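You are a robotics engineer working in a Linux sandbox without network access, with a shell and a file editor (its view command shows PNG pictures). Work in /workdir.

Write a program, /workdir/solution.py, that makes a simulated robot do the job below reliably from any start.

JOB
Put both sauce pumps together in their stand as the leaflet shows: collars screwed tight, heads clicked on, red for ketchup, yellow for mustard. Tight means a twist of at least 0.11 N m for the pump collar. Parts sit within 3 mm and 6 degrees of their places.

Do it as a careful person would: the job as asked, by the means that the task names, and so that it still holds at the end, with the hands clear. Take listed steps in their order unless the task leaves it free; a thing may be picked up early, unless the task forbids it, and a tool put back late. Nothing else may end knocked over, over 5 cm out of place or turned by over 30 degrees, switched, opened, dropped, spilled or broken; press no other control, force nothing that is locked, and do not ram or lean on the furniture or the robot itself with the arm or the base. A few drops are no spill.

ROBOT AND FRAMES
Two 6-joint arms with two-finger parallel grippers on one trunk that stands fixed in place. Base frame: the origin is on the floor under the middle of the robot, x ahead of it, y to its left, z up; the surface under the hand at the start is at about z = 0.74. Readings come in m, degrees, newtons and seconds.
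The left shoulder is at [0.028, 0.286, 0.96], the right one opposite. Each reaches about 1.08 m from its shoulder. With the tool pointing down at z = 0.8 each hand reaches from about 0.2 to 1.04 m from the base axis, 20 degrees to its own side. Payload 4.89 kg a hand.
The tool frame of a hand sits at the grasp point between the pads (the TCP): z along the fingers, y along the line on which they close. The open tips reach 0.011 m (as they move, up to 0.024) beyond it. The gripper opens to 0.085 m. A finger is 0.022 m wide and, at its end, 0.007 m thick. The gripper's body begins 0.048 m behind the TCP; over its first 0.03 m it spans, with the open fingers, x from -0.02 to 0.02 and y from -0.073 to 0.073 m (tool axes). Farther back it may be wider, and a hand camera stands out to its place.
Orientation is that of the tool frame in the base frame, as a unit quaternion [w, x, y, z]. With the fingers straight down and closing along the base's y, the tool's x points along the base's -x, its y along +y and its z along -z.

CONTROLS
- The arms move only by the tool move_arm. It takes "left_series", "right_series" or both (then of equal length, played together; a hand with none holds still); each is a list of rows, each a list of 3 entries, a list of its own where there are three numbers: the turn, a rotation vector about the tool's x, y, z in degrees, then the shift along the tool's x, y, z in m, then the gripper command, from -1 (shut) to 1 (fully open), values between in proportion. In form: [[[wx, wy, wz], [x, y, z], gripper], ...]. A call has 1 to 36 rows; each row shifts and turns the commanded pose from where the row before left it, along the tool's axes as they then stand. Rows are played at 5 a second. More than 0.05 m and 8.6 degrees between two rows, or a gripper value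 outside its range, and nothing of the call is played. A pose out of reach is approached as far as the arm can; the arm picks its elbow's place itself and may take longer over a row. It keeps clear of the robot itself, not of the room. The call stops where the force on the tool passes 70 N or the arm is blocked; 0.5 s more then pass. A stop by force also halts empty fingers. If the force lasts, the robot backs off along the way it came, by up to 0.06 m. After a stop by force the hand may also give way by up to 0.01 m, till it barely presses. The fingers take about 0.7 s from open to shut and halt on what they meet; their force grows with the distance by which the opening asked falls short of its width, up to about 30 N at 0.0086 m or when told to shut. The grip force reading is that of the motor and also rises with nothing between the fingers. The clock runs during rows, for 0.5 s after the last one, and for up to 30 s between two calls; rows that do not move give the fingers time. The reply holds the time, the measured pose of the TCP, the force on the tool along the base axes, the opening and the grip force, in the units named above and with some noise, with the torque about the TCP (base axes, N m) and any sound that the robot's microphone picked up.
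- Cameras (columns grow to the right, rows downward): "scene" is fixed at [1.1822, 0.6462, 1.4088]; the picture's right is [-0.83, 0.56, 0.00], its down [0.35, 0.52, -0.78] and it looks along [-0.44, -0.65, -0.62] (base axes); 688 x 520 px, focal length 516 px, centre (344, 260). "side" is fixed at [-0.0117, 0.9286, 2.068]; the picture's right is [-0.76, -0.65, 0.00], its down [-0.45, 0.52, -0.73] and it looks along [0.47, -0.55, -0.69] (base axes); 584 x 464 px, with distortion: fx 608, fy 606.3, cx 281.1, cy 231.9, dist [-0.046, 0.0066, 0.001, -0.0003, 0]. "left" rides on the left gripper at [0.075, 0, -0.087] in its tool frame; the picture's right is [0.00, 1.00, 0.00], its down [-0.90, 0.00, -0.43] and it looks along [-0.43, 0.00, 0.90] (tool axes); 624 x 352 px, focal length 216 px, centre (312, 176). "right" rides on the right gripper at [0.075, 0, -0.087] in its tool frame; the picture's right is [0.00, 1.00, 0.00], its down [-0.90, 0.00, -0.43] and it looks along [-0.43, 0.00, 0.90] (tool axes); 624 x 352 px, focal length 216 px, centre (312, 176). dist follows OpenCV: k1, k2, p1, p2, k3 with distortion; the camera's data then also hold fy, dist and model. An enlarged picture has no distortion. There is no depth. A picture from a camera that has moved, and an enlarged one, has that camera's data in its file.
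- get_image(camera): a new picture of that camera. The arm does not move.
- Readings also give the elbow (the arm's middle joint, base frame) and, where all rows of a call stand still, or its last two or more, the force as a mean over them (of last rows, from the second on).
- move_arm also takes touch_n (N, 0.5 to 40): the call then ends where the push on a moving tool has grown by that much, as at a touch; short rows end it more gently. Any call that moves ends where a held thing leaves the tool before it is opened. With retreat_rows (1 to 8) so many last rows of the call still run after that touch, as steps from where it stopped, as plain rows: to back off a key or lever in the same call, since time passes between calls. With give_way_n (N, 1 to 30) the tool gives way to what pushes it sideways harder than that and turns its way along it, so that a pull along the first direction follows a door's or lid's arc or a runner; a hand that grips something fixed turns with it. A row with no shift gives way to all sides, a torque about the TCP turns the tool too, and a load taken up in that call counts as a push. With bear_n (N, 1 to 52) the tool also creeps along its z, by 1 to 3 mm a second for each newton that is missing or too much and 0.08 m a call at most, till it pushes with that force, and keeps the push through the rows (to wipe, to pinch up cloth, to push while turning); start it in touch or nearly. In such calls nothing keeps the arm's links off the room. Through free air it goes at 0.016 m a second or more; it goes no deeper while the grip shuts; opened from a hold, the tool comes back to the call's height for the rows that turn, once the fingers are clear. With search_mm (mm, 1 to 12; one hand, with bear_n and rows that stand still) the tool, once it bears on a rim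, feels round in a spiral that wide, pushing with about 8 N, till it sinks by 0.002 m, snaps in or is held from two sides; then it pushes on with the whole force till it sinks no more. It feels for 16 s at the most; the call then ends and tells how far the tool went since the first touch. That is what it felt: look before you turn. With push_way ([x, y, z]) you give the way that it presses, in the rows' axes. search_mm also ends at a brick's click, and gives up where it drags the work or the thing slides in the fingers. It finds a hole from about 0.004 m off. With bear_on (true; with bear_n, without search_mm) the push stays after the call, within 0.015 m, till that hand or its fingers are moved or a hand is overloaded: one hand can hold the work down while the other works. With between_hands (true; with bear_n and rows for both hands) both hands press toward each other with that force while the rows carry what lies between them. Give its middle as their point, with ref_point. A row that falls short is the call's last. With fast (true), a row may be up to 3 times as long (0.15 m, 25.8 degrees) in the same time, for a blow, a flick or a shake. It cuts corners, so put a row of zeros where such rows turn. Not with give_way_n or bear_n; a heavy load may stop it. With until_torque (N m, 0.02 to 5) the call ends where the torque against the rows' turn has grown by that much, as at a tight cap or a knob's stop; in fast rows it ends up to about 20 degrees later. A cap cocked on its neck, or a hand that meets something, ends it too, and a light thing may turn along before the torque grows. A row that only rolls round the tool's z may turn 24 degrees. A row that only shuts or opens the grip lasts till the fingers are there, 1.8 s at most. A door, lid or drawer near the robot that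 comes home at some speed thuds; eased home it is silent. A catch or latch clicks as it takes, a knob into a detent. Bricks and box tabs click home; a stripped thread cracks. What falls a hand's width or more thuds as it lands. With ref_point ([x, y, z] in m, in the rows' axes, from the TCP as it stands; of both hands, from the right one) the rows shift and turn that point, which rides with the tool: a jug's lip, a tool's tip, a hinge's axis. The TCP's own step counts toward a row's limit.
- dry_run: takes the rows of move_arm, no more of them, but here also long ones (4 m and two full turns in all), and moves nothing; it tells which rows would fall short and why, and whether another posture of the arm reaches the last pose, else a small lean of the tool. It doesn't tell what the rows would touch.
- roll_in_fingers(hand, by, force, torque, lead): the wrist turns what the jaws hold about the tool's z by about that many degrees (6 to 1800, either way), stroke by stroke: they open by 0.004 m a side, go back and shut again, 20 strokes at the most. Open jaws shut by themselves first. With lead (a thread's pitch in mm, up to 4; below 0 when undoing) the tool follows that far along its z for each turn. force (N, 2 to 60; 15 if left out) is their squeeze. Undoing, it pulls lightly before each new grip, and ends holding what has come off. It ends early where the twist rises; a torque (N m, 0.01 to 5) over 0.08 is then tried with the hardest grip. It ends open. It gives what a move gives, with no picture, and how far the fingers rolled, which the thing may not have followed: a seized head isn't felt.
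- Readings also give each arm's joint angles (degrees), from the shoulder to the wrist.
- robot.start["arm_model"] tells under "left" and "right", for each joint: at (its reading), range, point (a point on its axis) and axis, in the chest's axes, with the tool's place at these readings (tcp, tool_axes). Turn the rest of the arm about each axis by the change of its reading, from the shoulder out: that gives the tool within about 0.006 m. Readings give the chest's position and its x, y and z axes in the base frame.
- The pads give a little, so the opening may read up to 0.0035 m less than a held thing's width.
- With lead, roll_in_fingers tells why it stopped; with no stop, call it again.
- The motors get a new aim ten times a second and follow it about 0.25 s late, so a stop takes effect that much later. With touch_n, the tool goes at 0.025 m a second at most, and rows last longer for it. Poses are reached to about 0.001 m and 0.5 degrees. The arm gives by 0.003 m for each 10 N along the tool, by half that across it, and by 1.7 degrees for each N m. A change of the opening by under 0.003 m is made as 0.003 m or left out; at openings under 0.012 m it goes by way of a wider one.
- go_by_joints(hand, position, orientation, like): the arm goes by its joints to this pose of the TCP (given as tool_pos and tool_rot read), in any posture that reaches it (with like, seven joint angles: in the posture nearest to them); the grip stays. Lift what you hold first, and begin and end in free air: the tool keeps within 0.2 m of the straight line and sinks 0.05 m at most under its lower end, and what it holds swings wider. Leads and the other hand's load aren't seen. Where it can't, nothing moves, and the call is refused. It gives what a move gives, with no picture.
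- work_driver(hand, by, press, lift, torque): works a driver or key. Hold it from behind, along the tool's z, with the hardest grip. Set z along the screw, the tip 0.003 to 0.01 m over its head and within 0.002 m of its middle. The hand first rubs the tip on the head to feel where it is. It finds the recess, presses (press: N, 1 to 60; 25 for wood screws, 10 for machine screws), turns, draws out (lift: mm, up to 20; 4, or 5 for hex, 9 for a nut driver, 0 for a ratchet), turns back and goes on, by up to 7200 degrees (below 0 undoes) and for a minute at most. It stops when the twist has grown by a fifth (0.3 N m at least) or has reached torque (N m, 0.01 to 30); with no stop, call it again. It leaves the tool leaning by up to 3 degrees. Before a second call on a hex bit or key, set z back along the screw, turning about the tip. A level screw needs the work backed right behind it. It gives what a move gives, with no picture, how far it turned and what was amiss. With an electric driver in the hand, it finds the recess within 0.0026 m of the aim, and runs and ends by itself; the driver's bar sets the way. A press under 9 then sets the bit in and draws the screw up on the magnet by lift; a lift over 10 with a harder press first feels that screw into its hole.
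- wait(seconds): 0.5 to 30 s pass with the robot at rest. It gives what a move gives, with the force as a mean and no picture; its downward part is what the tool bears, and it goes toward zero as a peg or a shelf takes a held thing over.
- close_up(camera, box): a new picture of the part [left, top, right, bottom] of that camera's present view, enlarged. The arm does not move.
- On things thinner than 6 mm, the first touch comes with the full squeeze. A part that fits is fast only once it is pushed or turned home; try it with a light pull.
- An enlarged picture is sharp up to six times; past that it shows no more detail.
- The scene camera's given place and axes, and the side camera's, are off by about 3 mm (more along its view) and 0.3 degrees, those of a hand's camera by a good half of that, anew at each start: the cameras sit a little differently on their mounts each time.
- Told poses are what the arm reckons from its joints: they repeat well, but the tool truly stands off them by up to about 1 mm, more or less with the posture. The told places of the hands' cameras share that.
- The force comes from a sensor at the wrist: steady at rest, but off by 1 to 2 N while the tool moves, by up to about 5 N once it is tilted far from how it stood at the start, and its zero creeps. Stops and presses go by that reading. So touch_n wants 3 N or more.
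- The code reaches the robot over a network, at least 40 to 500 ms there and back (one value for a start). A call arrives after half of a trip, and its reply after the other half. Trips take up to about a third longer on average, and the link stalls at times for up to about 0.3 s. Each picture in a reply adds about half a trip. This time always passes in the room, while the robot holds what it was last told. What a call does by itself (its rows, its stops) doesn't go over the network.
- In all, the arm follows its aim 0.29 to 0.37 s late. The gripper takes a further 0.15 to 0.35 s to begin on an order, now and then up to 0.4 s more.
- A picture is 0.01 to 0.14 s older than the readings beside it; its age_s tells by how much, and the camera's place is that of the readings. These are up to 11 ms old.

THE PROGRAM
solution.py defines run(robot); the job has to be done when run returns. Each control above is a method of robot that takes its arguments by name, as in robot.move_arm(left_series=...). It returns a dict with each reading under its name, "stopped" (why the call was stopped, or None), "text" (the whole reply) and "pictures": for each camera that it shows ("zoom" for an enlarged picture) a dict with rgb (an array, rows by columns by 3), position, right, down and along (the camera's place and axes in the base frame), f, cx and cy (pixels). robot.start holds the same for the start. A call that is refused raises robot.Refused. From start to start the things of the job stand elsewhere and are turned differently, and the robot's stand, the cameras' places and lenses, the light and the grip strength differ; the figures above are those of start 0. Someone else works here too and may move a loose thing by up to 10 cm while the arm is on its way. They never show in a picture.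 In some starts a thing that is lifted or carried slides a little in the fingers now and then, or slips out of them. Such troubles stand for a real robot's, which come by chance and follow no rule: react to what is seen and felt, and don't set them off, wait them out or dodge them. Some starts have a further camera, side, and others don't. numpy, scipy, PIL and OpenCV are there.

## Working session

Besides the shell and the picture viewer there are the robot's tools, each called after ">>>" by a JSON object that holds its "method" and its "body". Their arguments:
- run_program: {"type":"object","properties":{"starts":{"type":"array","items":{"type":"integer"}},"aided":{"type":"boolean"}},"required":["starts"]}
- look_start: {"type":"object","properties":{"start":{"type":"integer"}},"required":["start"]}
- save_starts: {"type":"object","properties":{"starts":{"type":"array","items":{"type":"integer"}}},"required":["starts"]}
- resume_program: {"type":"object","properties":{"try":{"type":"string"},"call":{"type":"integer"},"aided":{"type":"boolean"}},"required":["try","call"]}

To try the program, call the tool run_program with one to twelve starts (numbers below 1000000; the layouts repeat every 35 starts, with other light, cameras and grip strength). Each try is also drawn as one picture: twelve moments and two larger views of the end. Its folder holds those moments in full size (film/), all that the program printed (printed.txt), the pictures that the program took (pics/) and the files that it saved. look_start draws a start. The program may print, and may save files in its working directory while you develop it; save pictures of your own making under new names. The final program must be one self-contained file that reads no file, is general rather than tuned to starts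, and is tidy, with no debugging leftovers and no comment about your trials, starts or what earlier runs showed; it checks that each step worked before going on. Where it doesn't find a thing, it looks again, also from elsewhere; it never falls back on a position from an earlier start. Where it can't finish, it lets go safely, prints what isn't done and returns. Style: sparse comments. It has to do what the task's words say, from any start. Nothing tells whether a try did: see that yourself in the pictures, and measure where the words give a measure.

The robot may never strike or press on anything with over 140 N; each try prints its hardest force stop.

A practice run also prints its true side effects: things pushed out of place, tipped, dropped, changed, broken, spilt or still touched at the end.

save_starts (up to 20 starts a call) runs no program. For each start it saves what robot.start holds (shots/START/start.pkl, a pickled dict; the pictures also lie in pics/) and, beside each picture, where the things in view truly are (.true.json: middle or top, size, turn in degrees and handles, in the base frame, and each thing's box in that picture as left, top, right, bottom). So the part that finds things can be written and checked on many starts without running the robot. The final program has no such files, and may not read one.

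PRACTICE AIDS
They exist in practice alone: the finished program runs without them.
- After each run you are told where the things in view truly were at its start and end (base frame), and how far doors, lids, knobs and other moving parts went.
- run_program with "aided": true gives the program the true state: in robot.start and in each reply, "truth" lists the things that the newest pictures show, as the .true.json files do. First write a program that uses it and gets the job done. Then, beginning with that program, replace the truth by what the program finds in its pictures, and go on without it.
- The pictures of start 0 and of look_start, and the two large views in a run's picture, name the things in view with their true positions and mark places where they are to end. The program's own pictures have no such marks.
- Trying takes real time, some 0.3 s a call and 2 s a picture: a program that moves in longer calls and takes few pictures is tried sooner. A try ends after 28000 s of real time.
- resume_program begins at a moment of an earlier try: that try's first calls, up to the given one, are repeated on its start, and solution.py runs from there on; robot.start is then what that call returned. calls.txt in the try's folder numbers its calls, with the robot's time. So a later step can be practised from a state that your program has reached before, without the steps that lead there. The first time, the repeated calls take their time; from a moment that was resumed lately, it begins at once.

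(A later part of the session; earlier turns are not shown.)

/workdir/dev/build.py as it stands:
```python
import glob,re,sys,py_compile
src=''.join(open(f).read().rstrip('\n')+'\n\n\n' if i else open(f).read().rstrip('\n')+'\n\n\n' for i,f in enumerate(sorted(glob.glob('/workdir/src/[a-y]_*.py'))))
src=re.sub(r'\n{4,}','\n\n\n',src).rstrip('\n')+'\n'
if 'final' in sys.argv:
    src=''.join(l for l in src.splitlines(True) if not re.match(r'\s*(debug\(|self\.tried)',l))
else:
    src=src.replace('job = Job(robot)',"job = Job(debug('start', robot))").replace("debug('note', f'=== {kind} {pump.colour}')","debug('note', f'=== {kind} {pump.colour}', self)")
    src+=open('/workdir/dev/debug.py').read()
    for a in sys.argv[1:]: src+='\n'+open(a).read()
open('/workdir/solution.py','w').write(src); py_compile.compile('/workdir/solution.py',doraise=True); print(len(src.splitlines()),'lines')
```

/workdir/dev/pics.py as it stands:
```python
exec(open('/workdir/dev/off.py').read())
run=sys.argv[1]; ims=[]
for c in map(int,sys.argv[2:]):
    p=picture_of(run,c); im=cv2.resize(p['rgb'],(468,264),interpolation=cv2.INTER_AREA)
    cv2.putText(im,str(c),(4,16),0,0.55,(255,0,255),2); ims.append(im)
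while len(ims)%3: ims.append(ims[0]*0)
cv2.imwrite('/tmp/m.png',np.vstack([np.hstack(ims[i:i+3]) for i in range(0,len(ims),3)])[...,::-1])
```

>>> {"method": "run_program", "body": {"starts": [1436,1437,1438,1439,1440,1441,1442,1443,1444,1445,1446,1447]}}

```text
start 1436: the program ran to its end; ended at 1102 s after 423 calls; force stops 0; side effects: none; picture: runs/055_start1436/film.png
truly, at the start (base frame, m): sauce pump stand middle [0.654, -0.062, 0.765], turned -94.0 degrees; sauce jar middle [0.917, 0.373, 0.789], turned -56.0 degrees; steel jar cover middle [0.88, 0.175, 0.759], turned -90.0 degrees; pump barrel middle [0.792, 0.354, 0.801], turned -56.0 degrees; valve ball middle [0.725, 0.271, 0.756], turned -13.0 degrees; pump spring middle [0.675, 0.252, 0.773], turned -26.0 degrees; pump plunger middle [0.779, 0.118, 0.787], turned -5.0 degrees; sauce jar middle [0.873, -0.398, 0.79], turned -128.0 degrees; steel jar cover middle [0.847, -0.219, 0.759], turned -78.0 degrees; pump barrel middle [0.775, -0.41, 0.801], turned -90.0 degrees; valve ball middle [0.563, -0.316, 0.748], turned 132.0 degrees; pump spring middle [0.765, -0.22, 0.773], turned 159.0 degrees; pump plunger middle [0.715, -0.24, 0.787], turned -63.0 degrees; pump collar middle [0.73, 0.119, 0.756], turned 178.0 degrees; red pump head middle [0.709, 0.382, 0.753], turned -139.0 degrees; pump collar middle [0.716, -0.333, 0.756], turned 77.0 degrees
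truly, at the end (base frame, m): sauce pump stand middle [0.654, -0.062, 0.765], turned -94.0 degrees; sauce jar middle [0.659, -0.002, 0.79], turned -132.0 degrees; steel jar cover middle [0.658, -0.002, 0.838], turned -102.0 degrees; pump barrel middle [0.659, -0.002, 0.817], turned -60.0 degrees; valve ball middle [0.659, -0.002, 0.777], turned -44.0 degrees; pump spring middle [0.659, -0.003, 0.812], turned 27.0 degrees; pump plunger middle [0.659, -0.003, 0.876], turned -79.0 degrees; sauce jar middle [0.65, -0.123, 0.79], turned -9.0 degrees; steel jar cover middle [0.65, -0.122, 0.838], turned -138.0 degrees; pump barrel middle [0.651, -0.122, 0.817], turned -76.0 degrees; valve ball middle [0.651, -0.122, 0.777], turned -17.0 degrees; pump spring middle [0.651, -0.121, 0.812], turned -168.0 degrees; pump plunger middle [0.651, -0.121, 0.876], turned -101.0 degrees; pump collar middle [0.659, -0.002, 0.867], turned 169.0 degrees; red pump head middle [0.642, -0.003, 0.916], turned -94.0 degrees; pump collar middle [0.651, -0.122, 0.867], turned 117.0 degrees
Mishap: the jar has slipped out.
Both pumps are assembled.

start 1437: the program ran to its end; ended at 979 s after 370 calls; force stops 0; side effects: none; picture: runs/055_start1437/film.png
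truly, at the start (base frame, m): sauce pump stand middle [0.741, 0.009, 0.765], turned -98.0 degrees; sauce jar middle [0.874, 0.393, 0.79], turned -67.0 degrees; steel jar cover middle [0.88, 0.225, 0.759], turned -90.0 degrees; pump barrel middle [0.762, 0.328, 0.801], turned -105.0 degrees; valve ball middle [0.676, 0.173, 0.756], turned -146.0 degrees; pump spring middle [0.919, 0.298, 0.773], turned 158.0 degrees; pump plunger middle [0.767, 0.177, 0.787], turned -16.0 degrees; sauce jar middle [0.885, -0.416, 0.79], turned 161.0 degrees; steel jar cover middle [0.88, -0.225, 0.759], turned -90.0 degrees; pump barrel middle [0.699, -0.17, 0.801], turned 152.0 degrees; valve ball middle [0.846, -0.174, 0.756], turned 123.0 degrees; pump spring middle [0.751, -0.245, 0.773], turned 104.0 degrees; pump plunger middle [0.74, -0.292, 0.787], turned -54.0 degrees; pump collar middle [0.722, 0.254, 0.756], turned 8.0 degrees; red pump head middle [0.681, 0.374, 0.759], turned -43.0 degrees; pump collar middle [0.648, -0.244, 0.754], turned -21.0 degrees
truly, at the end (base frame, m): sauce pump stand middle [0.741, 0.009, 0.765], turned -98.0 degrees; sauce jar middle [0.749, 0.068, 0.79], turned -172.0 degrees; steel jar cover middle [0.749, 0.069, 0.838], turned -75.0 degrees; pump barrel middle [0.749, 0.069, 0.817], turned -104.0 degrees; valve ball middle [0.75, 0.069, 0.777], turned -144.0 degrees; pump spring middle [0.749, 0.069, 0.812], turned 161.0 degrees; pump plunger middle [0.749, 0.069, 0.876], turned -46.0 degrees; sauce jar middle [0.733, -0.05, 0.79], turned -29.0 degrees; steel jar cover middle [0.733, -0.05, 0.838], turned -135.0 degrees; pump barrel middle [0.733, -0.051, 0.817], turned 165.0 degrees; valve ball middle [0.733, -0.05, 0.777], turned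 123.0 degrees; pump spring middle [0.733, -0.051, 0.812], turned 93.0 degrees; pump plunger middle [0.733, -0.051, 0.876], turned -85.0 degrees; pump collar middle [0.749, 0.069, 0.867], turned 1.0 degrees; red pump head middle [0.732, 0.072, 0.915], turned -98.0 degrees; pump collar middle [0.733, -0.051, 0.867], turned 23.0 degrees
Both pumps are assembled.

start 1438: the program ran to its end; ended at 1119 s after 480 calls; force stops 0; side effects: none; picture: runs/055_start1438/film.png
truly, at the start (base frame, m): sauce pump stand middle [0.811, 0.009, 0.765], turned -88.0 degrees; sauce jar middle [0.959, 0.417, 0.789], turned 152.0 degrees; steel jar cover middle [0.93, 0.225, 0.759], turned -90.0 degrees; pump barrel middle [0.825, 0.36, 0.801], turned -90.0 degrees; valve ball middle [0.853, 0.237, 0.756], turned -38.0 degrees; pump spring middle [0.715, 0.138, 0.75], turned 0.0 degrees; pump plunger middle [0.859, 0.304, 0.787], turned 40.0 degrees; sauce jar middle [0.998, -0.391, 0.789], turned 127.0 degrees; steel jar cover middle [0.93, -0.225, 0.759], turned -90.0 degrees; pump barrel middle [0.647, -0.234, 0.758], turned 111.0 degrees; valve ball middle [0.76, -0.154, 0.748], turned 2.0 degrees; pump spring middle [0.884, -0.394, 0.773], turned 22.0 degrees; pump plunger middle [0.646, -0.272, 0.748], turned -82.0 degrees; pump collar middle [0.738, 0.269, 0.756], turned 26.0 degrees; red pump head middle [0.74, 0.425, 0.754], turned -153.0 degrees; pump collar middle [0.75, -0.28, 0.756], turned -90.0 degrees
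truly, at the end (base frame, m): sauce pump stand middle [0.811, 0.009, 0.765], turned -88.0 degrees; sauce jar middle [0.809, 0.07, 0.79], turned 49.0 degrees; steel jar cover middle [0.81, 0.07, 0.838], turned -120.0 degrees; pump barrel middle [0.809, 0.069, 0.817], turned -103.0 degrees; pump spring middle [0.809, 0.069, 0.812], turned -27.0 degrees; pump plunger middle [0.808, 0.069, 0.876], turned -35.0 degrees; sauce jar middle [0.812, -0.052, 0.79], turned 158.0 degrees; steel jar cover middle [0.812, -0.051, 0.838], turned -117.0 degrees; pump barrel middle [0.813, -0.051, 0.817], turned 5.0 degrees; valve ball middle [0.812, -0.051, 0.777], turned 88.0 degrees; pump spring middle [0.813, -0.051, 0.812], turned 25.0 degrees; pump plunger middle [0.814, -0.051, 0.876], turned 9.0 degrees; pump collar middle [0.809, 0.069, 0.867], turned -58.0 degrees; red pump head middle [0.792, 0.068, 0.915], turned -89.0 degrees; pump collar middle [0.813, -0.051, 0.867], turned -138.0 degrees; yellow pump head middle [0.797, -0.052, 0.915], turned -88.0 degrees
Mishap: the plunger has slipped out.
Mishap: the plunger could not be lined up as it was held.
Both pumps are assembled.

start 1439: the program ran to its end; ended at 922 s after 379 calls; force stops 0; side effects: none; picture: runs/055_start1439/film.png
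truly, at the start (base frame, m): sauce pump stand middle [0.765, -0.005, 0.765], turned -91.0 degrees; sauce jar middle [0.989, 0.417, 0.789], turned -104.0 degrees; steel jar cover middle [0.93, 0.225, 0.759], turned -90.0 degrees; pump barrel middle [0.787, 0.46, 0.758], turned 180.0 degrees; valve ball middle [0.767, 0.181, 0.756], turned 56.0 degrees; pump spring middle [0.854, 0.2, 0.773], turned 99.0 degrees; pump plunger middle [0.904, 0.347, 0.787], turned 21.0 degrees; sauce jar middle [1.002, -0.404, 0.788], turned -86.0 degrees; steel jar cover middle [0.93, -0.225, 0.759], turned -90.0 degrees; pump barrel middle [0.824, -0.167, 0.801], turned -176.0 degrees; valve ball middle [0.822, -0.252, 0.756], turned 133.0 degrees; pump spring middle [0.884, -0.418, 0.765], turned 170.0 degrees; pump plunger middle [0.81, -0.462, 0.748], turned 6.0 degrees; pump collar middle [0.692, 0.254, 0.753], turned 102.0 degrees; red pump head middle [0.758, 0.317, 0.759], turned 0.0 degrees; pump collar middle [0.737, -0.274, 0.756], turned 42.0 degrees
truly, at the end (base frame, m): sauce pump stand middle [0.765, -0.005, 0.765], turned -91.0 degrees; sauce jar middle [0.766, 0.055, 0.79], turned -169.0 degrees; steel jar cover middle [0.765, 0.055, 0.838], turned -123.0 degrees; pump barrel middle [0.765, 0.055, 0.817], turned 57.0 degrees; valve ball middle [0.766, 0.056, 0.777], turned 67.0 degrees; pump spring middle [0.765, 0.055, 0.812], turned 81.0 degrees; pump plunger middle [0.765, 0.056, 0.876], turned 35.0 degrees; sauce jar middle [0.764, -0.065, 0.79], turned -57.0 degrees; steel jar cover middle [0.763, -0.066, 0.838], turned -135.0 degrees; pump barrel middle [0.764, -0.065, 0.817], turned 163.0 degrees; valve ball middle [0.764, -0.065, 0.777], turned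 59.0 degrees; pump spring middle [0.764, -0.066, 0.812], turned 150.0 degrees; pump plunger middle [0.765, -0.066, 0.876], turned 58.0 degrees; pump collar middle [0.765, 0.055, 0.867], turned 116.0 degrees; red pump head middle [0.748, 0.056, 0.915], turned -91.0 degrees; pump collar middle [0.764, -0.065, 0.867], turned 105.0 degrees
Both pumps are assembled.

start 1440: the program ran to its end; ended at 936 s after 393 calls; force stops 0; side effects: none; picture: runs/055_start1440/film.png
truly, at the start (base frame, m): sauce pump stand middle [0.704, 0.012, 0.765], turned -93.0 degrees; sauce jar middle [0.913, 0.399, 0.79], turned 145.0 degrees; steel jar cover middle [0.88, 0.225, 0.759], turned -90.0 degrees; pump barrel middle [0.776, 0.316, 0.801], turned -136.0 degrees; valve ball middle [0.699, 0.186, 0.756], turned -157.0 degrees; pump spring middle [0.695, 0.279, 0.773], turned -117.0 degrees; pump plunger middle [0.644, 0.182, 0.779], turned 157.0 degrees; sauce jar middle [0.88, -0.34, 0.79], turned -90.0 degrees; steel jar cover middle [0.857, -0.22, 0.759], turned 24.0 degrees; pump barrel middle [0.715, -0.334, 0.801], turned 17.0 degrees; valve ball middle [0.758, -0.153, 0.748], turned -167.0 degrees; pump spring middle [0.716, -0.282, 0.773], turned -4.0 degrees; pump plunger middle [0.586, -0.195, 0.748], turned -78.0 degrees; pump collar middle [0.786, 0.398, 0.756], turned -170.0 degrees; red pump head middle [0.665, 0.406, 0.753], turned 8.0 degrees; pump collar middle [0.713, -0.158, 0.755], turned 176.0 degrees
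truly, at the end (base frame, m): sauce pump stand middle [0.704, 0.012, 0.765], turned -93.0 degrees; sauce jar middle [0.707, 0.071, 0.79], turned 55.0 degrees; steel jar cover middle [0.708, 0.07, 0.838], turned -75.0 degrees; pump barrel middle [0.708, 0.071, 0.817], turned -165.0 degrees; valve ball middle [0.708, 0.071, 0.777], turned -116.0 degrees; pump spring middle [0.708, 0.071, 0.812], turned -129.0 degrees; pump plunger middle [0.708, 0.071, 0.876], turned -172.0 degrees; sauce jar middle [0.702, -0.049, 0.79], turned 14.0 degrees; steel jar cover middle [0.702, -0.048, 0.838], turned -6.0 degrees; pump barrel middle [0.701, -0.049, 0.817], turned -1.0 degrees; valve ball middle [0.701, -0.049, 0.777], turned -79.0 degrees; pump spring middle [0.701, -0.049, 0.812], turned 14.0 degrees; pump plunger middle [0.701, -0.049, 0.876], turned 135.0 degrees; pump collar middle [0.708, 0.071, 0.867], turned -83.0 degrees; red pump head middle [0.692, 0.072, 0.916], turned -93.0 degrees; pump collar middle [0.701, -0.049, 0.867], turned 119.0 degrees
Both pumps are assembled.

start 1441: the program ran to its end; ended at 957 s after 387 calls; force stops 0; side effects: none; picture: runs/055_start1441/film.png
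truly, at the start (base frame, m): sauce pump stand middle [0.72, 0.005, 0.765], turned -92.0 degrees; sauce jar middle [0.846, 0.424, 0.788], turned 130.0 degrees; steel jar cover middle [0.88, 0.225, 0.759], turned -90.0 degrees; pump barrel middle [0.716, 0.361, 0.801], turned 69.0 degrees; valve ball middle [0.797, 0.265, 0.756], turned -34.0 degrees; pump spring middle [0.681, 0.139, 0.755], turned -12.0 degrees; pump plunger middle [0.803, 0.193, 0.787], turned -178.0 degrees; sauce jar middle [0.951, -0.363, 0.788], turned 126.0 degrees; steel jar cover middle [0.88, -0.225, 0.759], turned -90.0 degrees; pump barrel middle [0.775, -0.175, 0.801], turned -91.0 degrees; valve ball middle [0.718, -0.152, 0.748], turned 176.0 degrees; pump spring middle [0.684, -0.172, 0.773], turned -11.0 degrees; pump plunger middle [0.69, -0.28, 0.787], turned 42.0 degrees; pump collar middle [0.73, 0.28, 0.756], turned -27.0 degrees; red pump head middle [0.63, 0.357, 0.754], turned -84.0 degrees; pump collar middle [0.821, -0.324, 0.756], turned 12.0 degrees
truly, at the end (base frame, m): sauce pump stand middle [0.72, 0.005, 0.765], turned -92.0 degrees; sauce jar middle [0.723, 0.065, 0.79], turned 34.0 degrees; steel jar cover middle [0.722, 0.065, 0.838], turned -105.0 degrees; pump barrel middle [0.722, 0.066, 0.817], turned 74.0 degrees; valve ball middle [0.722, 0.065, 0.777], turned -4.0 degrees; pump spring middle [0.722, 0.066, 0.812], turned -58.0 degrees; pump plunger middle [0.722, 0.066, 0.876], turned 32.0 degrees; sauce jar middle [0.718, -0.056, 0.79], turned -77.0 degrees; steel jar cover middle [0.718, -0.056, 0.838], turned -75.0 degrees; pump barrel middle [0.718, -0.056, 0.817], turned -135.0 degrees; valve ball middle [0.718, -0.056, 0.777], turned 115.0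 degrees; pump spring middle [0.718, -0.056, 0.812], turned 0.0 degrees; pump plunger middle [0.719, -0.056, 0.876], turned 102.0 degrees; pump collar middle [0.722, 0.066, 0.867], turned -7.0 degrees; red pump head middle [0.706, 0.067, 0.916], turned -92.0 degrees; pump collar middle [0.718, -0.056, 0.867], turned 51.0 degrees
Both pumps are assembled.

start 1442: the program ran to its end; ended at 852 s after 383 calls; force stops 0; side effects: none; picture: runs/055_start1442/film.png
truly, at the start (base frame, m): sauce pump stand middle [0.78, 0.05, 0.765], turned -90.0 degrees; sauce jar middle [0.947, 0.425, 0.789], turned 22.0 degrees; steel jar cover middle [0.88, 0.275, 0.759], turned -90.0 degrees; pump barrel middle [0.811, 0.378, 0.801], turned -77.0 degrees; valve ball middle [0.685, 0.465, 0.748], turned -11.0 degrees; pump spring middle [0.844, 0.435, 0.773], turned -67.0 degrees; pump plunger middle [0.717, 0.301, 0.787], turned -38.0 degrees; sauce jar middle [0.951, -0.304, 0.788], turned 29.0 degrees; steel jar cover middle [0.88, -0.175, 0.759], turned -90.0 degrees; pump barrel middle [0.671, -0.41, 0.758], turned -84.0 degrees; valve ball middle [0.812, -0.13, 0.756], turned 95.0 degrees; pump spring middle [0.733, -0.227, 0.773], turned 124.0 degrees; pump plunger middle [0.758, -0.101, 0.779], turned 164.0 degrees; pump collar middle [0.753, 0.208, 0.755], turned 101.0 degrees; red pump head middle [0.775, 0.46, 0.759], turned -70.0 degrees; pump collar middle [0.699, -0.159, 0.756], turned -177.0 degrees
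truly, at the end (base frame, m): sauce pump stand middle [0.78, 0.05, 0.765], turned -90.0 degrees; sauce jar middle [0.781, 0.11, 0.79], turned -46.0 degrees; steel jar cover middle [0.781, 0.11, 0.838], turned -90.0 degrees; pump barrel middle [0.781, 0.11, 0.817], turned -105.0 degrees; valve ball middle [0.78, 0.11, 0.777], turned 64.0 degrees; pump spring middle [0.781, 0.11, 0.812], turned -47.0 degrees; pump plunger middle [0.781, 0.11, 0.876], turned -21.0 degrees; sauce jar middle [0.78, -0.011, 0.79], turned 65.0 degrees; steel jar cover middle [0.78, -0.01, 0.838], turned -90.0 degrees; pump barrel middle [0.78, -0.01, 0.817], turned 8.0 degrees; valve ball middle [0.78, -0.01, 0.777], turned 84.0 degrees; pump spring middle [0.78, -0.009, 0.812], turned 125.0 degrees; pump plunger middle [0.781, -0.009, 0.876], turned 138.0 degrees; pump collar middle [0.781, 0.11, 0.867], turned 174.0 degrees; red pump head middle [0.765, 0.109, 0.916], turned -89.0 degrees; pump collar middle [0.78, -0.01, 0.867], turned -97.0 degrees
Both pumps are assembled.

start 1443: the program ran to its end; ended at 939 s after 407 calls; force stops 0; side effects: none; picture: runs/055_start1443/film.png
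truly, at the start (base frame, m): sauce pump stand middle [0.699, 0.037, 0.765], turned -96.0 degrees; sauce jar middle [0.883, 0.432, 0.79], turned -102.0 degrees; steel jar cover middle [0.88, 0.275, 0.759], turned -90.0 degrees; pump barrel middle [0.609, 0.298, 0.758], turned 46.0 degrees; valve ball middle [0.737, 0.335, 0.756], turned -120.0 degrees; pump spring middle [0.755, 0.187, 0.75], turned 172.0 degrees; pump plunger middle [0.759, 0.376, 0.787], turned -7.0 degrees; sauce jar middle [0.903, -0.371, 0.789], turned 25.0 degrees; steel jar cover middle [0.865, -0.173, 0.759], turned -102.0 degrees; pump barrel middle [0.647, -0.369, 0.793], turned -165.0 degrees; valve ball middle [0.658, -0.152, 0.756], turned -70.0 degrees; pump spring middle [0.644, -0.199, 0.765], turned -10.0 degrees; pump plunger middle [0.743, -0.35, 0.787], turned 33.0 degrees; pump collar middle [0.675, 0.33, 0.756], turned -22.0 degrees; red pump head middle [0.764, 0.485, 0.752], turned -174.0 degrees; pump collar middle [0.717, -0.25, 0.756], turned 99.0 degrees
truly, at the end (base frame, m): sauce pump stand middle [0.699, 0.037, 0.765], turned -96.0 degrees; sauce jar middle [0.706, 0.097, 0.79], turned 166.0 degrees; steel jar cover middle [0.706, 0.096, 0.838], turned -135.0 degrees; pump barrel middle [0.705, 0.096, 0.817], turned 149.0 degrees; valve ball middle [0.705, 0.096, 0.777], turned -156.0 degrees; pump spring middle [0.705, 0.096, 0.812], turned 68.0 degrees; pump plunger middle [0.706, 0.095, 0.876], turned -71.0 degrees; sauce jar middle [0.693, -0.024, 0.79], turned -170.0 degrees; steel jar cover middle [0.693, -0.023, 0.838], turned -103.0 degrees; pump barrel middle [0.693, -0.023, 0.817], turned -178.0 degrees; valve ball middle [0.693, -0.023, 0.777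], turned -86.0 degrees; pump spring middle [0.693, -0.023, 0.812], turned -60.0 degrees; pump plunger middle [0.694, -0.023, 0.876], turned 67.0 degrees; pump collar middle [0.705, 0.096, 0.867], turned -6.0 degrees; red pump head middle [0.69, 0.097, 0.916], turned -96.0 degrees; pump collar middle [0.693, -0.023, 0.867], turned 151.0 degrees
Both pumps are assembled.

start 1444: the program ran to its end; ended at 847 s after 389 calls; force stops 0; side effects: none; picture: runs/055_start1444/film.png
truly, at the start (base frame, m): sauce pump stand middle [0.66, 0.003, 0.765], turned -64.0 degrees; sauce jar middle [0.888, 0.353, 0.79], turned 12.0 degrees; steel jar cover middle [0.88, 0.225, 0.759], turned -90.0 degrees; pump barrel middle [0.776, 0.404, 0.801], turned 21.0 degrees; valve ball middle [0.724, 0.275, 0.756], turned -140.0 degrees; pump spring middle [0.671, 0.22, 0.773], turned 139.0 degrees; pump plunger middle [0.74, 0.219, 0.787], turned -160.0 degrees; sauce jar middle [0.946, -0.385, 0.789], turned 31.0 degrees; steel jar cover middle [0.88, -0.225, 0.759], turned -90.0 degrees; pump barrel middle [0.663, -0.369, 0.801], turned 61.0 degrees; valve ball middle [0.784, -0.244, 0.756], turned -79.0 degrees; pump spring middle [0.905, -0.15, 0.765], turned -149.0 degrees; pump plunger middle [0.737, -0.221, 0.787], turned -88.0 degrees; pump collar middle [0.649, 0.283, 0.755], turned -104.0 degrees; red pump head middle [0.659, 0.392, 0.759], turned -119.0 degrees; pump collar middle [0.7, -0.28, 0.756], turned -90.0 degrees
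truly, at the end (base frame, m): sauce pump stand middle [0.66, 0.003, 0.765], turned -64.0 degrees; sauce jar middle [0.634, 0.058, 0.79], turned -61.0 degrees; steel jar cover middle [0.634, 0.057, 0.838], turned -87.0 degrees; pump barrel middle [0.634, 0.057, 0.817], turned 15.0 degrees; valve ball middle [0.633, 0.057, 0.777], turned -140.0 degrees; pump spring middle [0.634, 0.056, 0.812], turned 118.0 degrees; pump plunger middle [0.634, 0.056, 0.876], turned -175.0 degrees; sauce jar middle [0.688, -0.051, 0.79], turned 61.0 degrees; steel jar cover middle [0.688, -0.05, 0.838], turned -120.0 degrees; pump barrel middle [0.687, -0.051, 0.817], turned 60.0 degrees; valve ball middle [0.687, -0.05, 0.777], turned -154.0 degrees; pump spring middle [0.687, -0.051, 0.812], turned -166.0 degrees; pump plunger middle [0.687, -0.051, 0.876], turned -88.0 degrees; pump collar middle [0.634, 0.057, 0.867], turned -115.0 degrees; red pump head middle [0.62, 0.048, 0.916], turned -64.0 degrees; pump collar middle [0.687, -0.051, 0.867], turned -70.0 degrees
Both pumps are assembled.

start 1445: the program ran to its end; ended at 1641 s after 708 calls; force stops 0; side effects: none; picture: runs/055_start1445/film.png
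truly, at the start (base frame, m): sauce pump stand middle [0.727, 0.018, 0.765], turned -85.0 degrees; sauce jar middle [0.893, 0.418, 0.789], turned -14.0 degrees; steel jar cover middle [0.86, 0.282, 0.759], turned -16.0 degrees; pump barrel middle [0.778, 0.399, 0.801], turned 110.0 degrees; valve ball middle [0.836, 0.186, 0.756], turned 125.0 degrees; pump spring middle [0.697, 0.258, 0.773], turned 92.0 degrees; pump plunger middle [0.775, 0.285, 0.787], turned -90.0 degrees; sauce jar middle [0.875, -0.35, 0.79], turned -70.0 degrees; steel jar cover middle [0.88, -0.225, 0.759], turned -90.0 degrees; pump barrel middle [0.678, -0.17, 0.801], turned -72.0 degrees; valve ball middle [0.727, -0.353, 0.756], turned 8.0 degrees; pump spring middle [0.784, -0.26, 0.773], turned 140.0 degrees; pump plunger middle [0.805, -0.173, 0.787], turned 37.0 degrees; pump collar middle [0.676, 0.185, 0.756], turned 73.0 degrees; red pump head middle [0.673, 0.429, 0.754], turned -156.0 degrees; pump collar middle [0.712, -0.255, 0.756], turned -129.0 degrees
truly, at the end (base frame, m): sauce pump stand middle [0.727, 0.018, 0.765], turned -85.0 degrees; sauce jar middle [0.723, 0.078, 0.79], turned -96.0 degrees; steel jar cover middle [0.723, 0.078, 0.838], turned -31.0 degrees; pump barrel middle [0.721, 0.078, 0.817], turned 76.0 degrees; valve ball middle [0.721, 0.078, 0.777], turned 156.0 degrees; pump spring middle [0.721, 0.077, 0.812], turned 139.0 degrees; pump plunger middle [0.721, 0.077, 0.876], turned -121.0 degrees; sauce jar middle [0.732, -0.042, 0.79], turned 34.0 degrees; steel jar cover middle [0.732, -0.043, 0.838], turned -75.0 degrees; pump barrel middle [0.732, -0.042, 0.817], turned -75.0 degrees; valve ball middle [0.732, -0.041, 0.777], turned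 17.0 degrees; pump spring middle [0.732, -0.041, 0.812], turned 171.0 degrees; pump plunger middle [0.732, -0.041, 0.876], turned 30.0 degrees; pump collar middle [0.721, 0.078, 0.867], turned 166.0 degrees; red pump head middle [0.704, 0.075, 0.915], turned -86.0 degrees; pump collar middle [0.732, -0.042, 0.867], turned 13.0 degrees
Mishap: the collar could not be taken.
Mishap: the head does not sit right.
Mishap: the head could not be lined up as it was held.
Mishap: the head does not sit right.
Mishap: the head could not be lined up as it was held.
Both pumps are assembled.

start 1446: the program ran to its end; ended at 943 s after 390 calls; force stops 0; side effects: none; picture: runs/055_start1446/film.png
truly, at the start (base frame, m): sauce pump stand middle [0.745, -0.01, 0.765], turned -90.0 degrees; sauce jar middle [0.88, 0.356, 0.79], turned 54.0 degrees; steel jar cover middle [0.88, 0.225, 0.759], turned -90.0 degrees; pump barrel middle [0.749, 0.463, 0.758], turned 99.0 degrees; valve ball middle [0.699, 0.15, 0.748], turned 56.0 degrees; pump spring middle [0.802, 0.195, 0.773], turned 110.0 degrees; pump plunger middle [0.803, 0.246, 0.787], turned -57.0 degrees; sauce jar middle [0.913, -0.427, 0.788], turned 152.0 degrees; steel jar cover middle [0.88, -0.225, 0.759], turned -90.0 degrees; pump barrel middle [0.815, -0.354, 0.801], turned -82.0 degrees; valve ball middle [0.896, -0.292, 0.756], turned 94.0 degrees; pump spring middle [0.677, -0.168, 0.773], turned 31.0 degrees; pump plunger middle [0.682, -0.403, 0.787], turned -77.0 degrees; pump collar middle [0.649, 0.241, 0.755], turned 33.0 degrees; red pump head middle [0.682, 0.412, 0.759], turned -152.0 degrees; pump collar middle [0.747, -0.176, 0.756], turned -8.0 degrees
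truly, at the end (base frame, m): sauce pump stand middle [0.745, -0.01, 0.765], turned -90.0 degrees; sauce jar middle [0.744, 0.051, 0.79], turned -20.0 degrees; steel jar cover middle [0.745, 0.051, 0.838], turned -87.0 degrees; pump barrel middle [0.745, 0.05, 0.817], turned -29.0 degrees; valve ball middle [0.745, 0.05, 0.777], turned 117.0 degrees; pump spring middle [0.745, 0.05, 0.812], turned 140.0 degrees; pump plunger middle [0.746, 0.051, 0.876], turned -40.0 degrees; sauce jar middle [0.745, -0.071, 0.79], turned -103.0 degrees; steel jar cover middle [0.745, -0.071, 0.838], turned -75.0 degrees; pump barrel middle [0.745, -0.071, 0.817], turned -75.0 degrees; valve ball middle [0.744, -0.071, 0.777], turned 168.0 degrees; pump spring middle [0.745, -0.071, 0.812], turned 0.0 degrees; pump plunger middle [0.745, -0.071, 0.876], turned -78.0 degrees; pump collar middle [0.745, 0.05, 0.867], turned -14.0 degrees; red pump head middle [0.729, 0.051, 0.915], turned -90.0 degrees; pump collar middle [0.745, -0.071, 0.867], turned 56.0 degrees
Both pumps are assembled.

start 1447: the program ran to its end; ended at 874 s after 394 calls; force stops 0; side effects: none; picture: runs/055_start1447/film.png
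truly, at the start (base frame, m): sauce pump stand middle [0.83, 0.1, 0.765], turned -90.0 degrees; sauce jar middle [0.915, 0.487, 0.79], turned -22.0 degrees; steel jar cover middle [0.93, 0.325, 0.759], turned -90.0 degrees; pump barrel middle [0.731, 0.344, 0.801], turned 178.0 degrees; valve ball middle [0.694, 0.406, 0.748], turned 76.0 degrees; pump spring middle [0.725, 0.538, 0.75], turned -175.0 degrees; pump plunger middle [0.714, 0.28, 0.787], turned 12.0 degrees; sauce jar middle [0.877, -0.297, 0.79], turned -74.0 degrees; steel jar cover middle [0.916, -0.098, 0.759], turned 32.0 degrees; pump barrel middle [0.777, -0.298, 0.801], turned -168.0 degrees; valve ball middle [0.796, -0.201, 0.756], turned 172.0 degrees; pump spring middle [0.714, -0.079, 0.773], turned 176.0 degrees; pump plunger middle [0.752, -0.17, 0.787], turned -26.0 degrees; pump collar middle [0.775, 0.273, 0.756], turned 143.0 degrees; red pump head middle [0.743, 0.455, 0.759], turned -90.0 degrees; pump collar middle [0.706, -0.263, 0.756], turned 115.0 degrees
truly, at the end (base frame, m): sauce pump stand middle [0.83, 0.1, 0.765], turned -90.0 degrees; sauce jar middle [0.829, 0.159, 0.79], turned -96.0 degrees; steel jar cover middle [0.83, 0.159, 0.838], turned -105.0 degrees; pump barrel middle [0.83, 0.159, 0.817], turned -163.0 degrees; valve ball middle [0.83, 0.159, 0.777], turned 62.0 degrees; pump spring middle [0.83, 0.16, 0.812], turned 8.0 degrees; pump plunger middle [0.83, 0.16, 0.876], turned -90.0 degrees; sauce jar middle [0.832, 0.039, 0.79], turned -16.0 degrees; steel jar cover middle [0.831, 0.04, 0.838], turned -13.0 degrees; pump barrel middle [0.831, 0.04, 0.817], turned -161.0 degrees; valve ball middle [0.83, 0.04, 0.777], turned 24.0 degrees; pump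 spring middle [0.83, 0.04, 0.812], turned -82.0 degrees; pump plunger middle [0.83, 0.04, 0.876], turned -112.0 degrees; pump collar middle [0.83, 0.159, 0.867], turned 146.0 degrees; red pump head middle [0.813, 0.16, 0.915], turned -90.0 degrees; pump collar middle [0.831, 0.04, 0.867], turned 103.0 degrees
Both pumps are assembled.
```

```bash
cd /workdir && ls runs/055_start1445 runs/055_start1445/film && python3 - <<'EOF'
import glob,cv2,numpy as np
f=sorted(glob.glob('runs/055_start1436/film/*'))
print([ (x,cv2.imread(x).shape) for x in f[-3:]])
print(cv2.imread('runs/055_start1445/film.png').shape)
EOF
```

```text
runs/055_start1445:
calls.txt
film
film.png
pics
printed.txt
solution.py

runs/055_start1445/film:
00_0s.png
01_67s.png
02_126s.png
03_184s.png
04_262s.png
05_406s.png
06_563s.png
07_869s.png
08_1022s.png
09_1197s.png
10_1478s.png
11_1641s.png
[('runs/055_start1436/film/09_801s.png', (400, 640, 3)), ('runs/055_start1436/film/10_948s.png', (400, 640, 3)), ('runs/055_start1436/film/11_1102s.png', (400, 640, 3))]
(1000, 1280, 3)
```

View /workdir/runs/055_start1445/film.png

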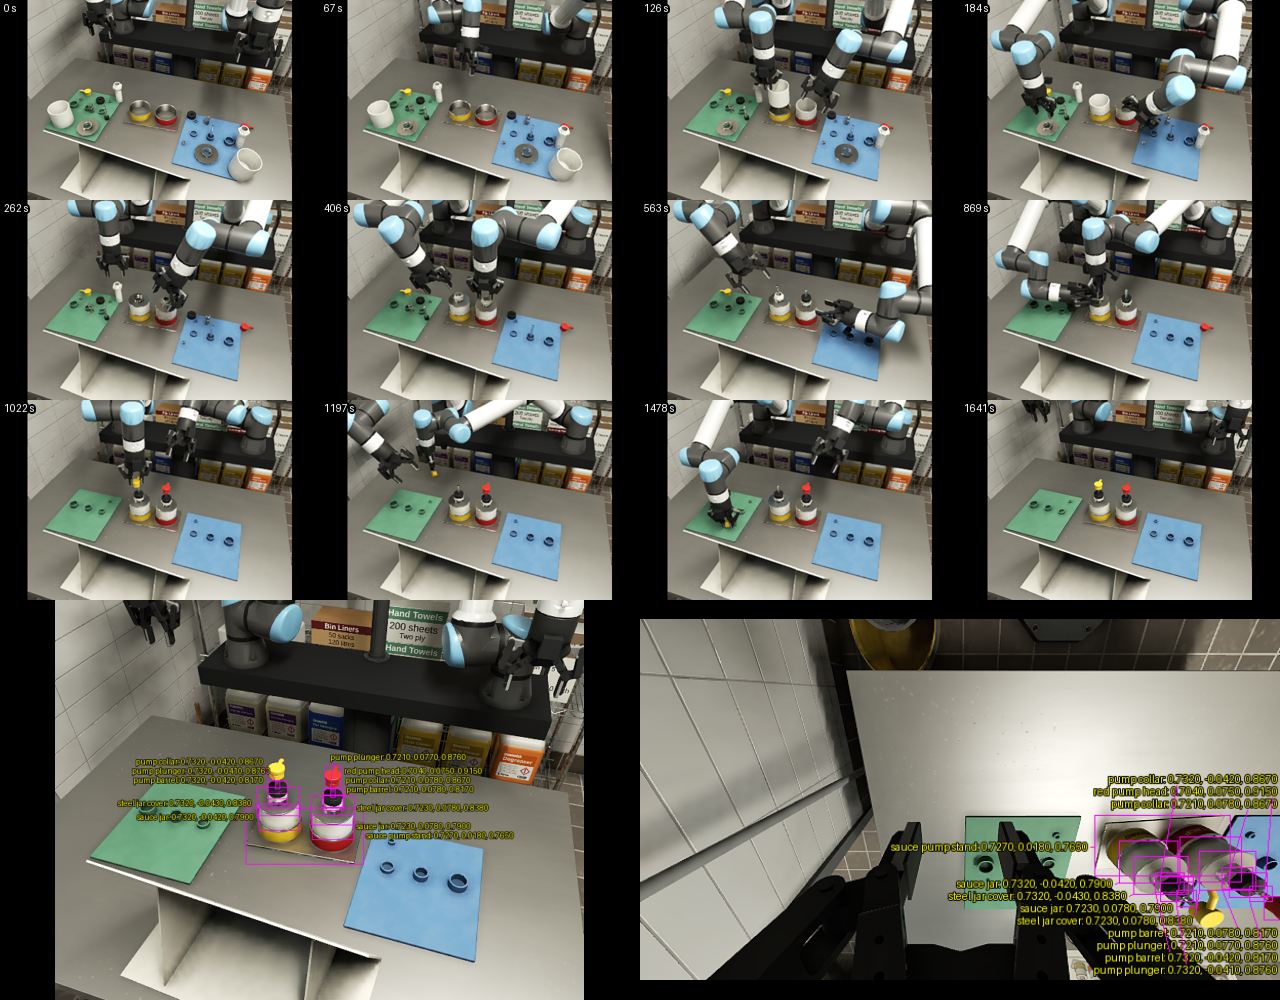

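```bash
cd /workdir && awk '$2>960' runs/055_start1445/calls.txt | grep close_up | awk '{printf "%s(%s) ", $1,$2}'; echo; ls runs/055_start1445/pics | tail -5
```

```text
398(961.8) 399(962.3) 402(970.8) 409(989.6) 410(990.2) 414(998.4) 415(998.9) 451(1068.8) 452(1069.3) 455(1078.3) 456(1078.8) 458(1081.5) 459(1082.0) 461(1085.6) 462(1086.1) 464(1089.7) 465(1090.2) 467(1093.7) 468(1094.2) 470(1098.0) 471(1098.5) 473(1101.2) 474(1101.8) 476(1104.5) 477(1105.0) 480(1126.0) 481(1126.5) 483(1130.3) 484(1130.8) 486(1133.7) 487(1134.2) 489(1136.8) 490(1137.4) 492(1140.2) 493(1140.7) 495(1143.5) 496(1144.1) 498(1146.8) 499(1147.4) 501(1150.2) 502(1150.8) 505(1184.3) 507(1189.8) 509(1193.3) 516(1213.8) 517(1214.3) 524(1240.0) 525(1240.4) 527(1243.0) 528(1243.5) 530(1247.1) 531(1247.7) 533(1250.4) 534(1250.9) 536(1254.6) 537(1255.1) 539(1257.8) 540(1258.4) 542(1261.3) 543(1261.8) 545(1264.4) 546(1264.9) 549(1283.6) 556(1304.6) 557(1305.1) 559(1307.9) 560(1308.4) 570(1336.0) 571(1336.5) 574(1345.2) 575(1345.7) 577(1348.3) 578(1348.8) 580(1352.5) 581(1353.0) 583(1356.6) 584(1357.1) 586(1360.7) 587(1361.2) 589(1364.8) 590(1365.3) 592(1368.9) 593(1369.4) 595(1373.0) 596(1373.5) 599(1393.8) 600(1394.4) 602(1397.1) 603(1397.7) 605(1400.5) 606(1401.0) 608(1403.7) 609(1404.2) 611(1407.8) 612(1408.2) 614(1411.8) 615(1412.3) 617(1415.3) 618(1415.7) 620(1418.4) 621(1419.0) 624(1446.7) 631(1466.6) 632(1467.1) 639(1489.9) 640(1490.4) 642(1493.1) 643(1493.5) 645(1496.4) 646(1496.9) 648(1499.5) 649(1500.0) 651(1503.0) 652(1503.5) 654(1506.2) 655(1506.7) 657(1509.5) 658(1510.0) 660(1512.6) 661(1513.1) 664(1536.7) 665(1537.1) 667(1539.8) 668(1540.3) 670(1543.9) 671(1544.4) 673(1548.0) 674(1548.5) 676(1552.1) 677(1552.6) 679(1556.3) 680(1556.8) 682(1559.4) 683(1559.9) 685(1562.9) 686(1563.4) 689(1594.4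) 696(1614.8) 697(1615.3) 699(1618.1) 700(1618.5) 705(1632.0) 706(1632.6) 
759_zoom.png
764_zoom.json
764_zoom.png
765_zoom.json
765_zoom.png
```

```bash
cd /workdir && export OMP_NUM_THREADS=1 && python3 dev/build.py >/dev/null; python3 dev/pics.py 055_start1445 402 409 410 414 415 451 452 505 507 509 516 517 549 556 557 559 560 570 571 624 631 632 705 706; python3 dev/build.py final; sed -n 414,452p runs/055_start1445/calls.txt | tr '\n' ';'
```

```text
2194 lines
414 998.4 s close_up;415 998.9 s close_up;416 1003.0 s move_arm;417 1004.6 s move_arm;418 1006.5 s move_arm;419 1008.1 s move_arm;420 1010.1 s move_arm;421 1011.7 s move_arm;422 1013.5 s move_arm;423 1015.1 s move_arm;424 1016.9 s move_arm;425 1018.5 s move_arm;426 1020.4 s move_arm;427 1022.1 s move_arm;428 1024.0 s move_arm;429 1025.6 s move_arm;430 1027.4 s move_arm;431 1029.0 s move_arm;432 1030.8 s move_arm;433 1032.4 s move_arm;434 1034.2 s move_arm;435 1035.7 s move_arm;436 1037.7 s move_arm;437 1039.3 s move_arm;438 1041.0 s move_arm;439 1042.7 s move_arm;440 1044.5 s move_arm;441 1046.1 s move_arm;442 1047.9 s move_arm;443 1051.2 s move_arm;444 1052.8 s move_arm;445 1055.2 s move_arm;446 1056.5 s move_arm;447 1058.5 s move_arm;448 1063.7 s move_arm;449 1066.3 s move_arm;450 1068.5 s move_arm;451 1068.8 s close_up;452 1069.3 s close_up;
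```

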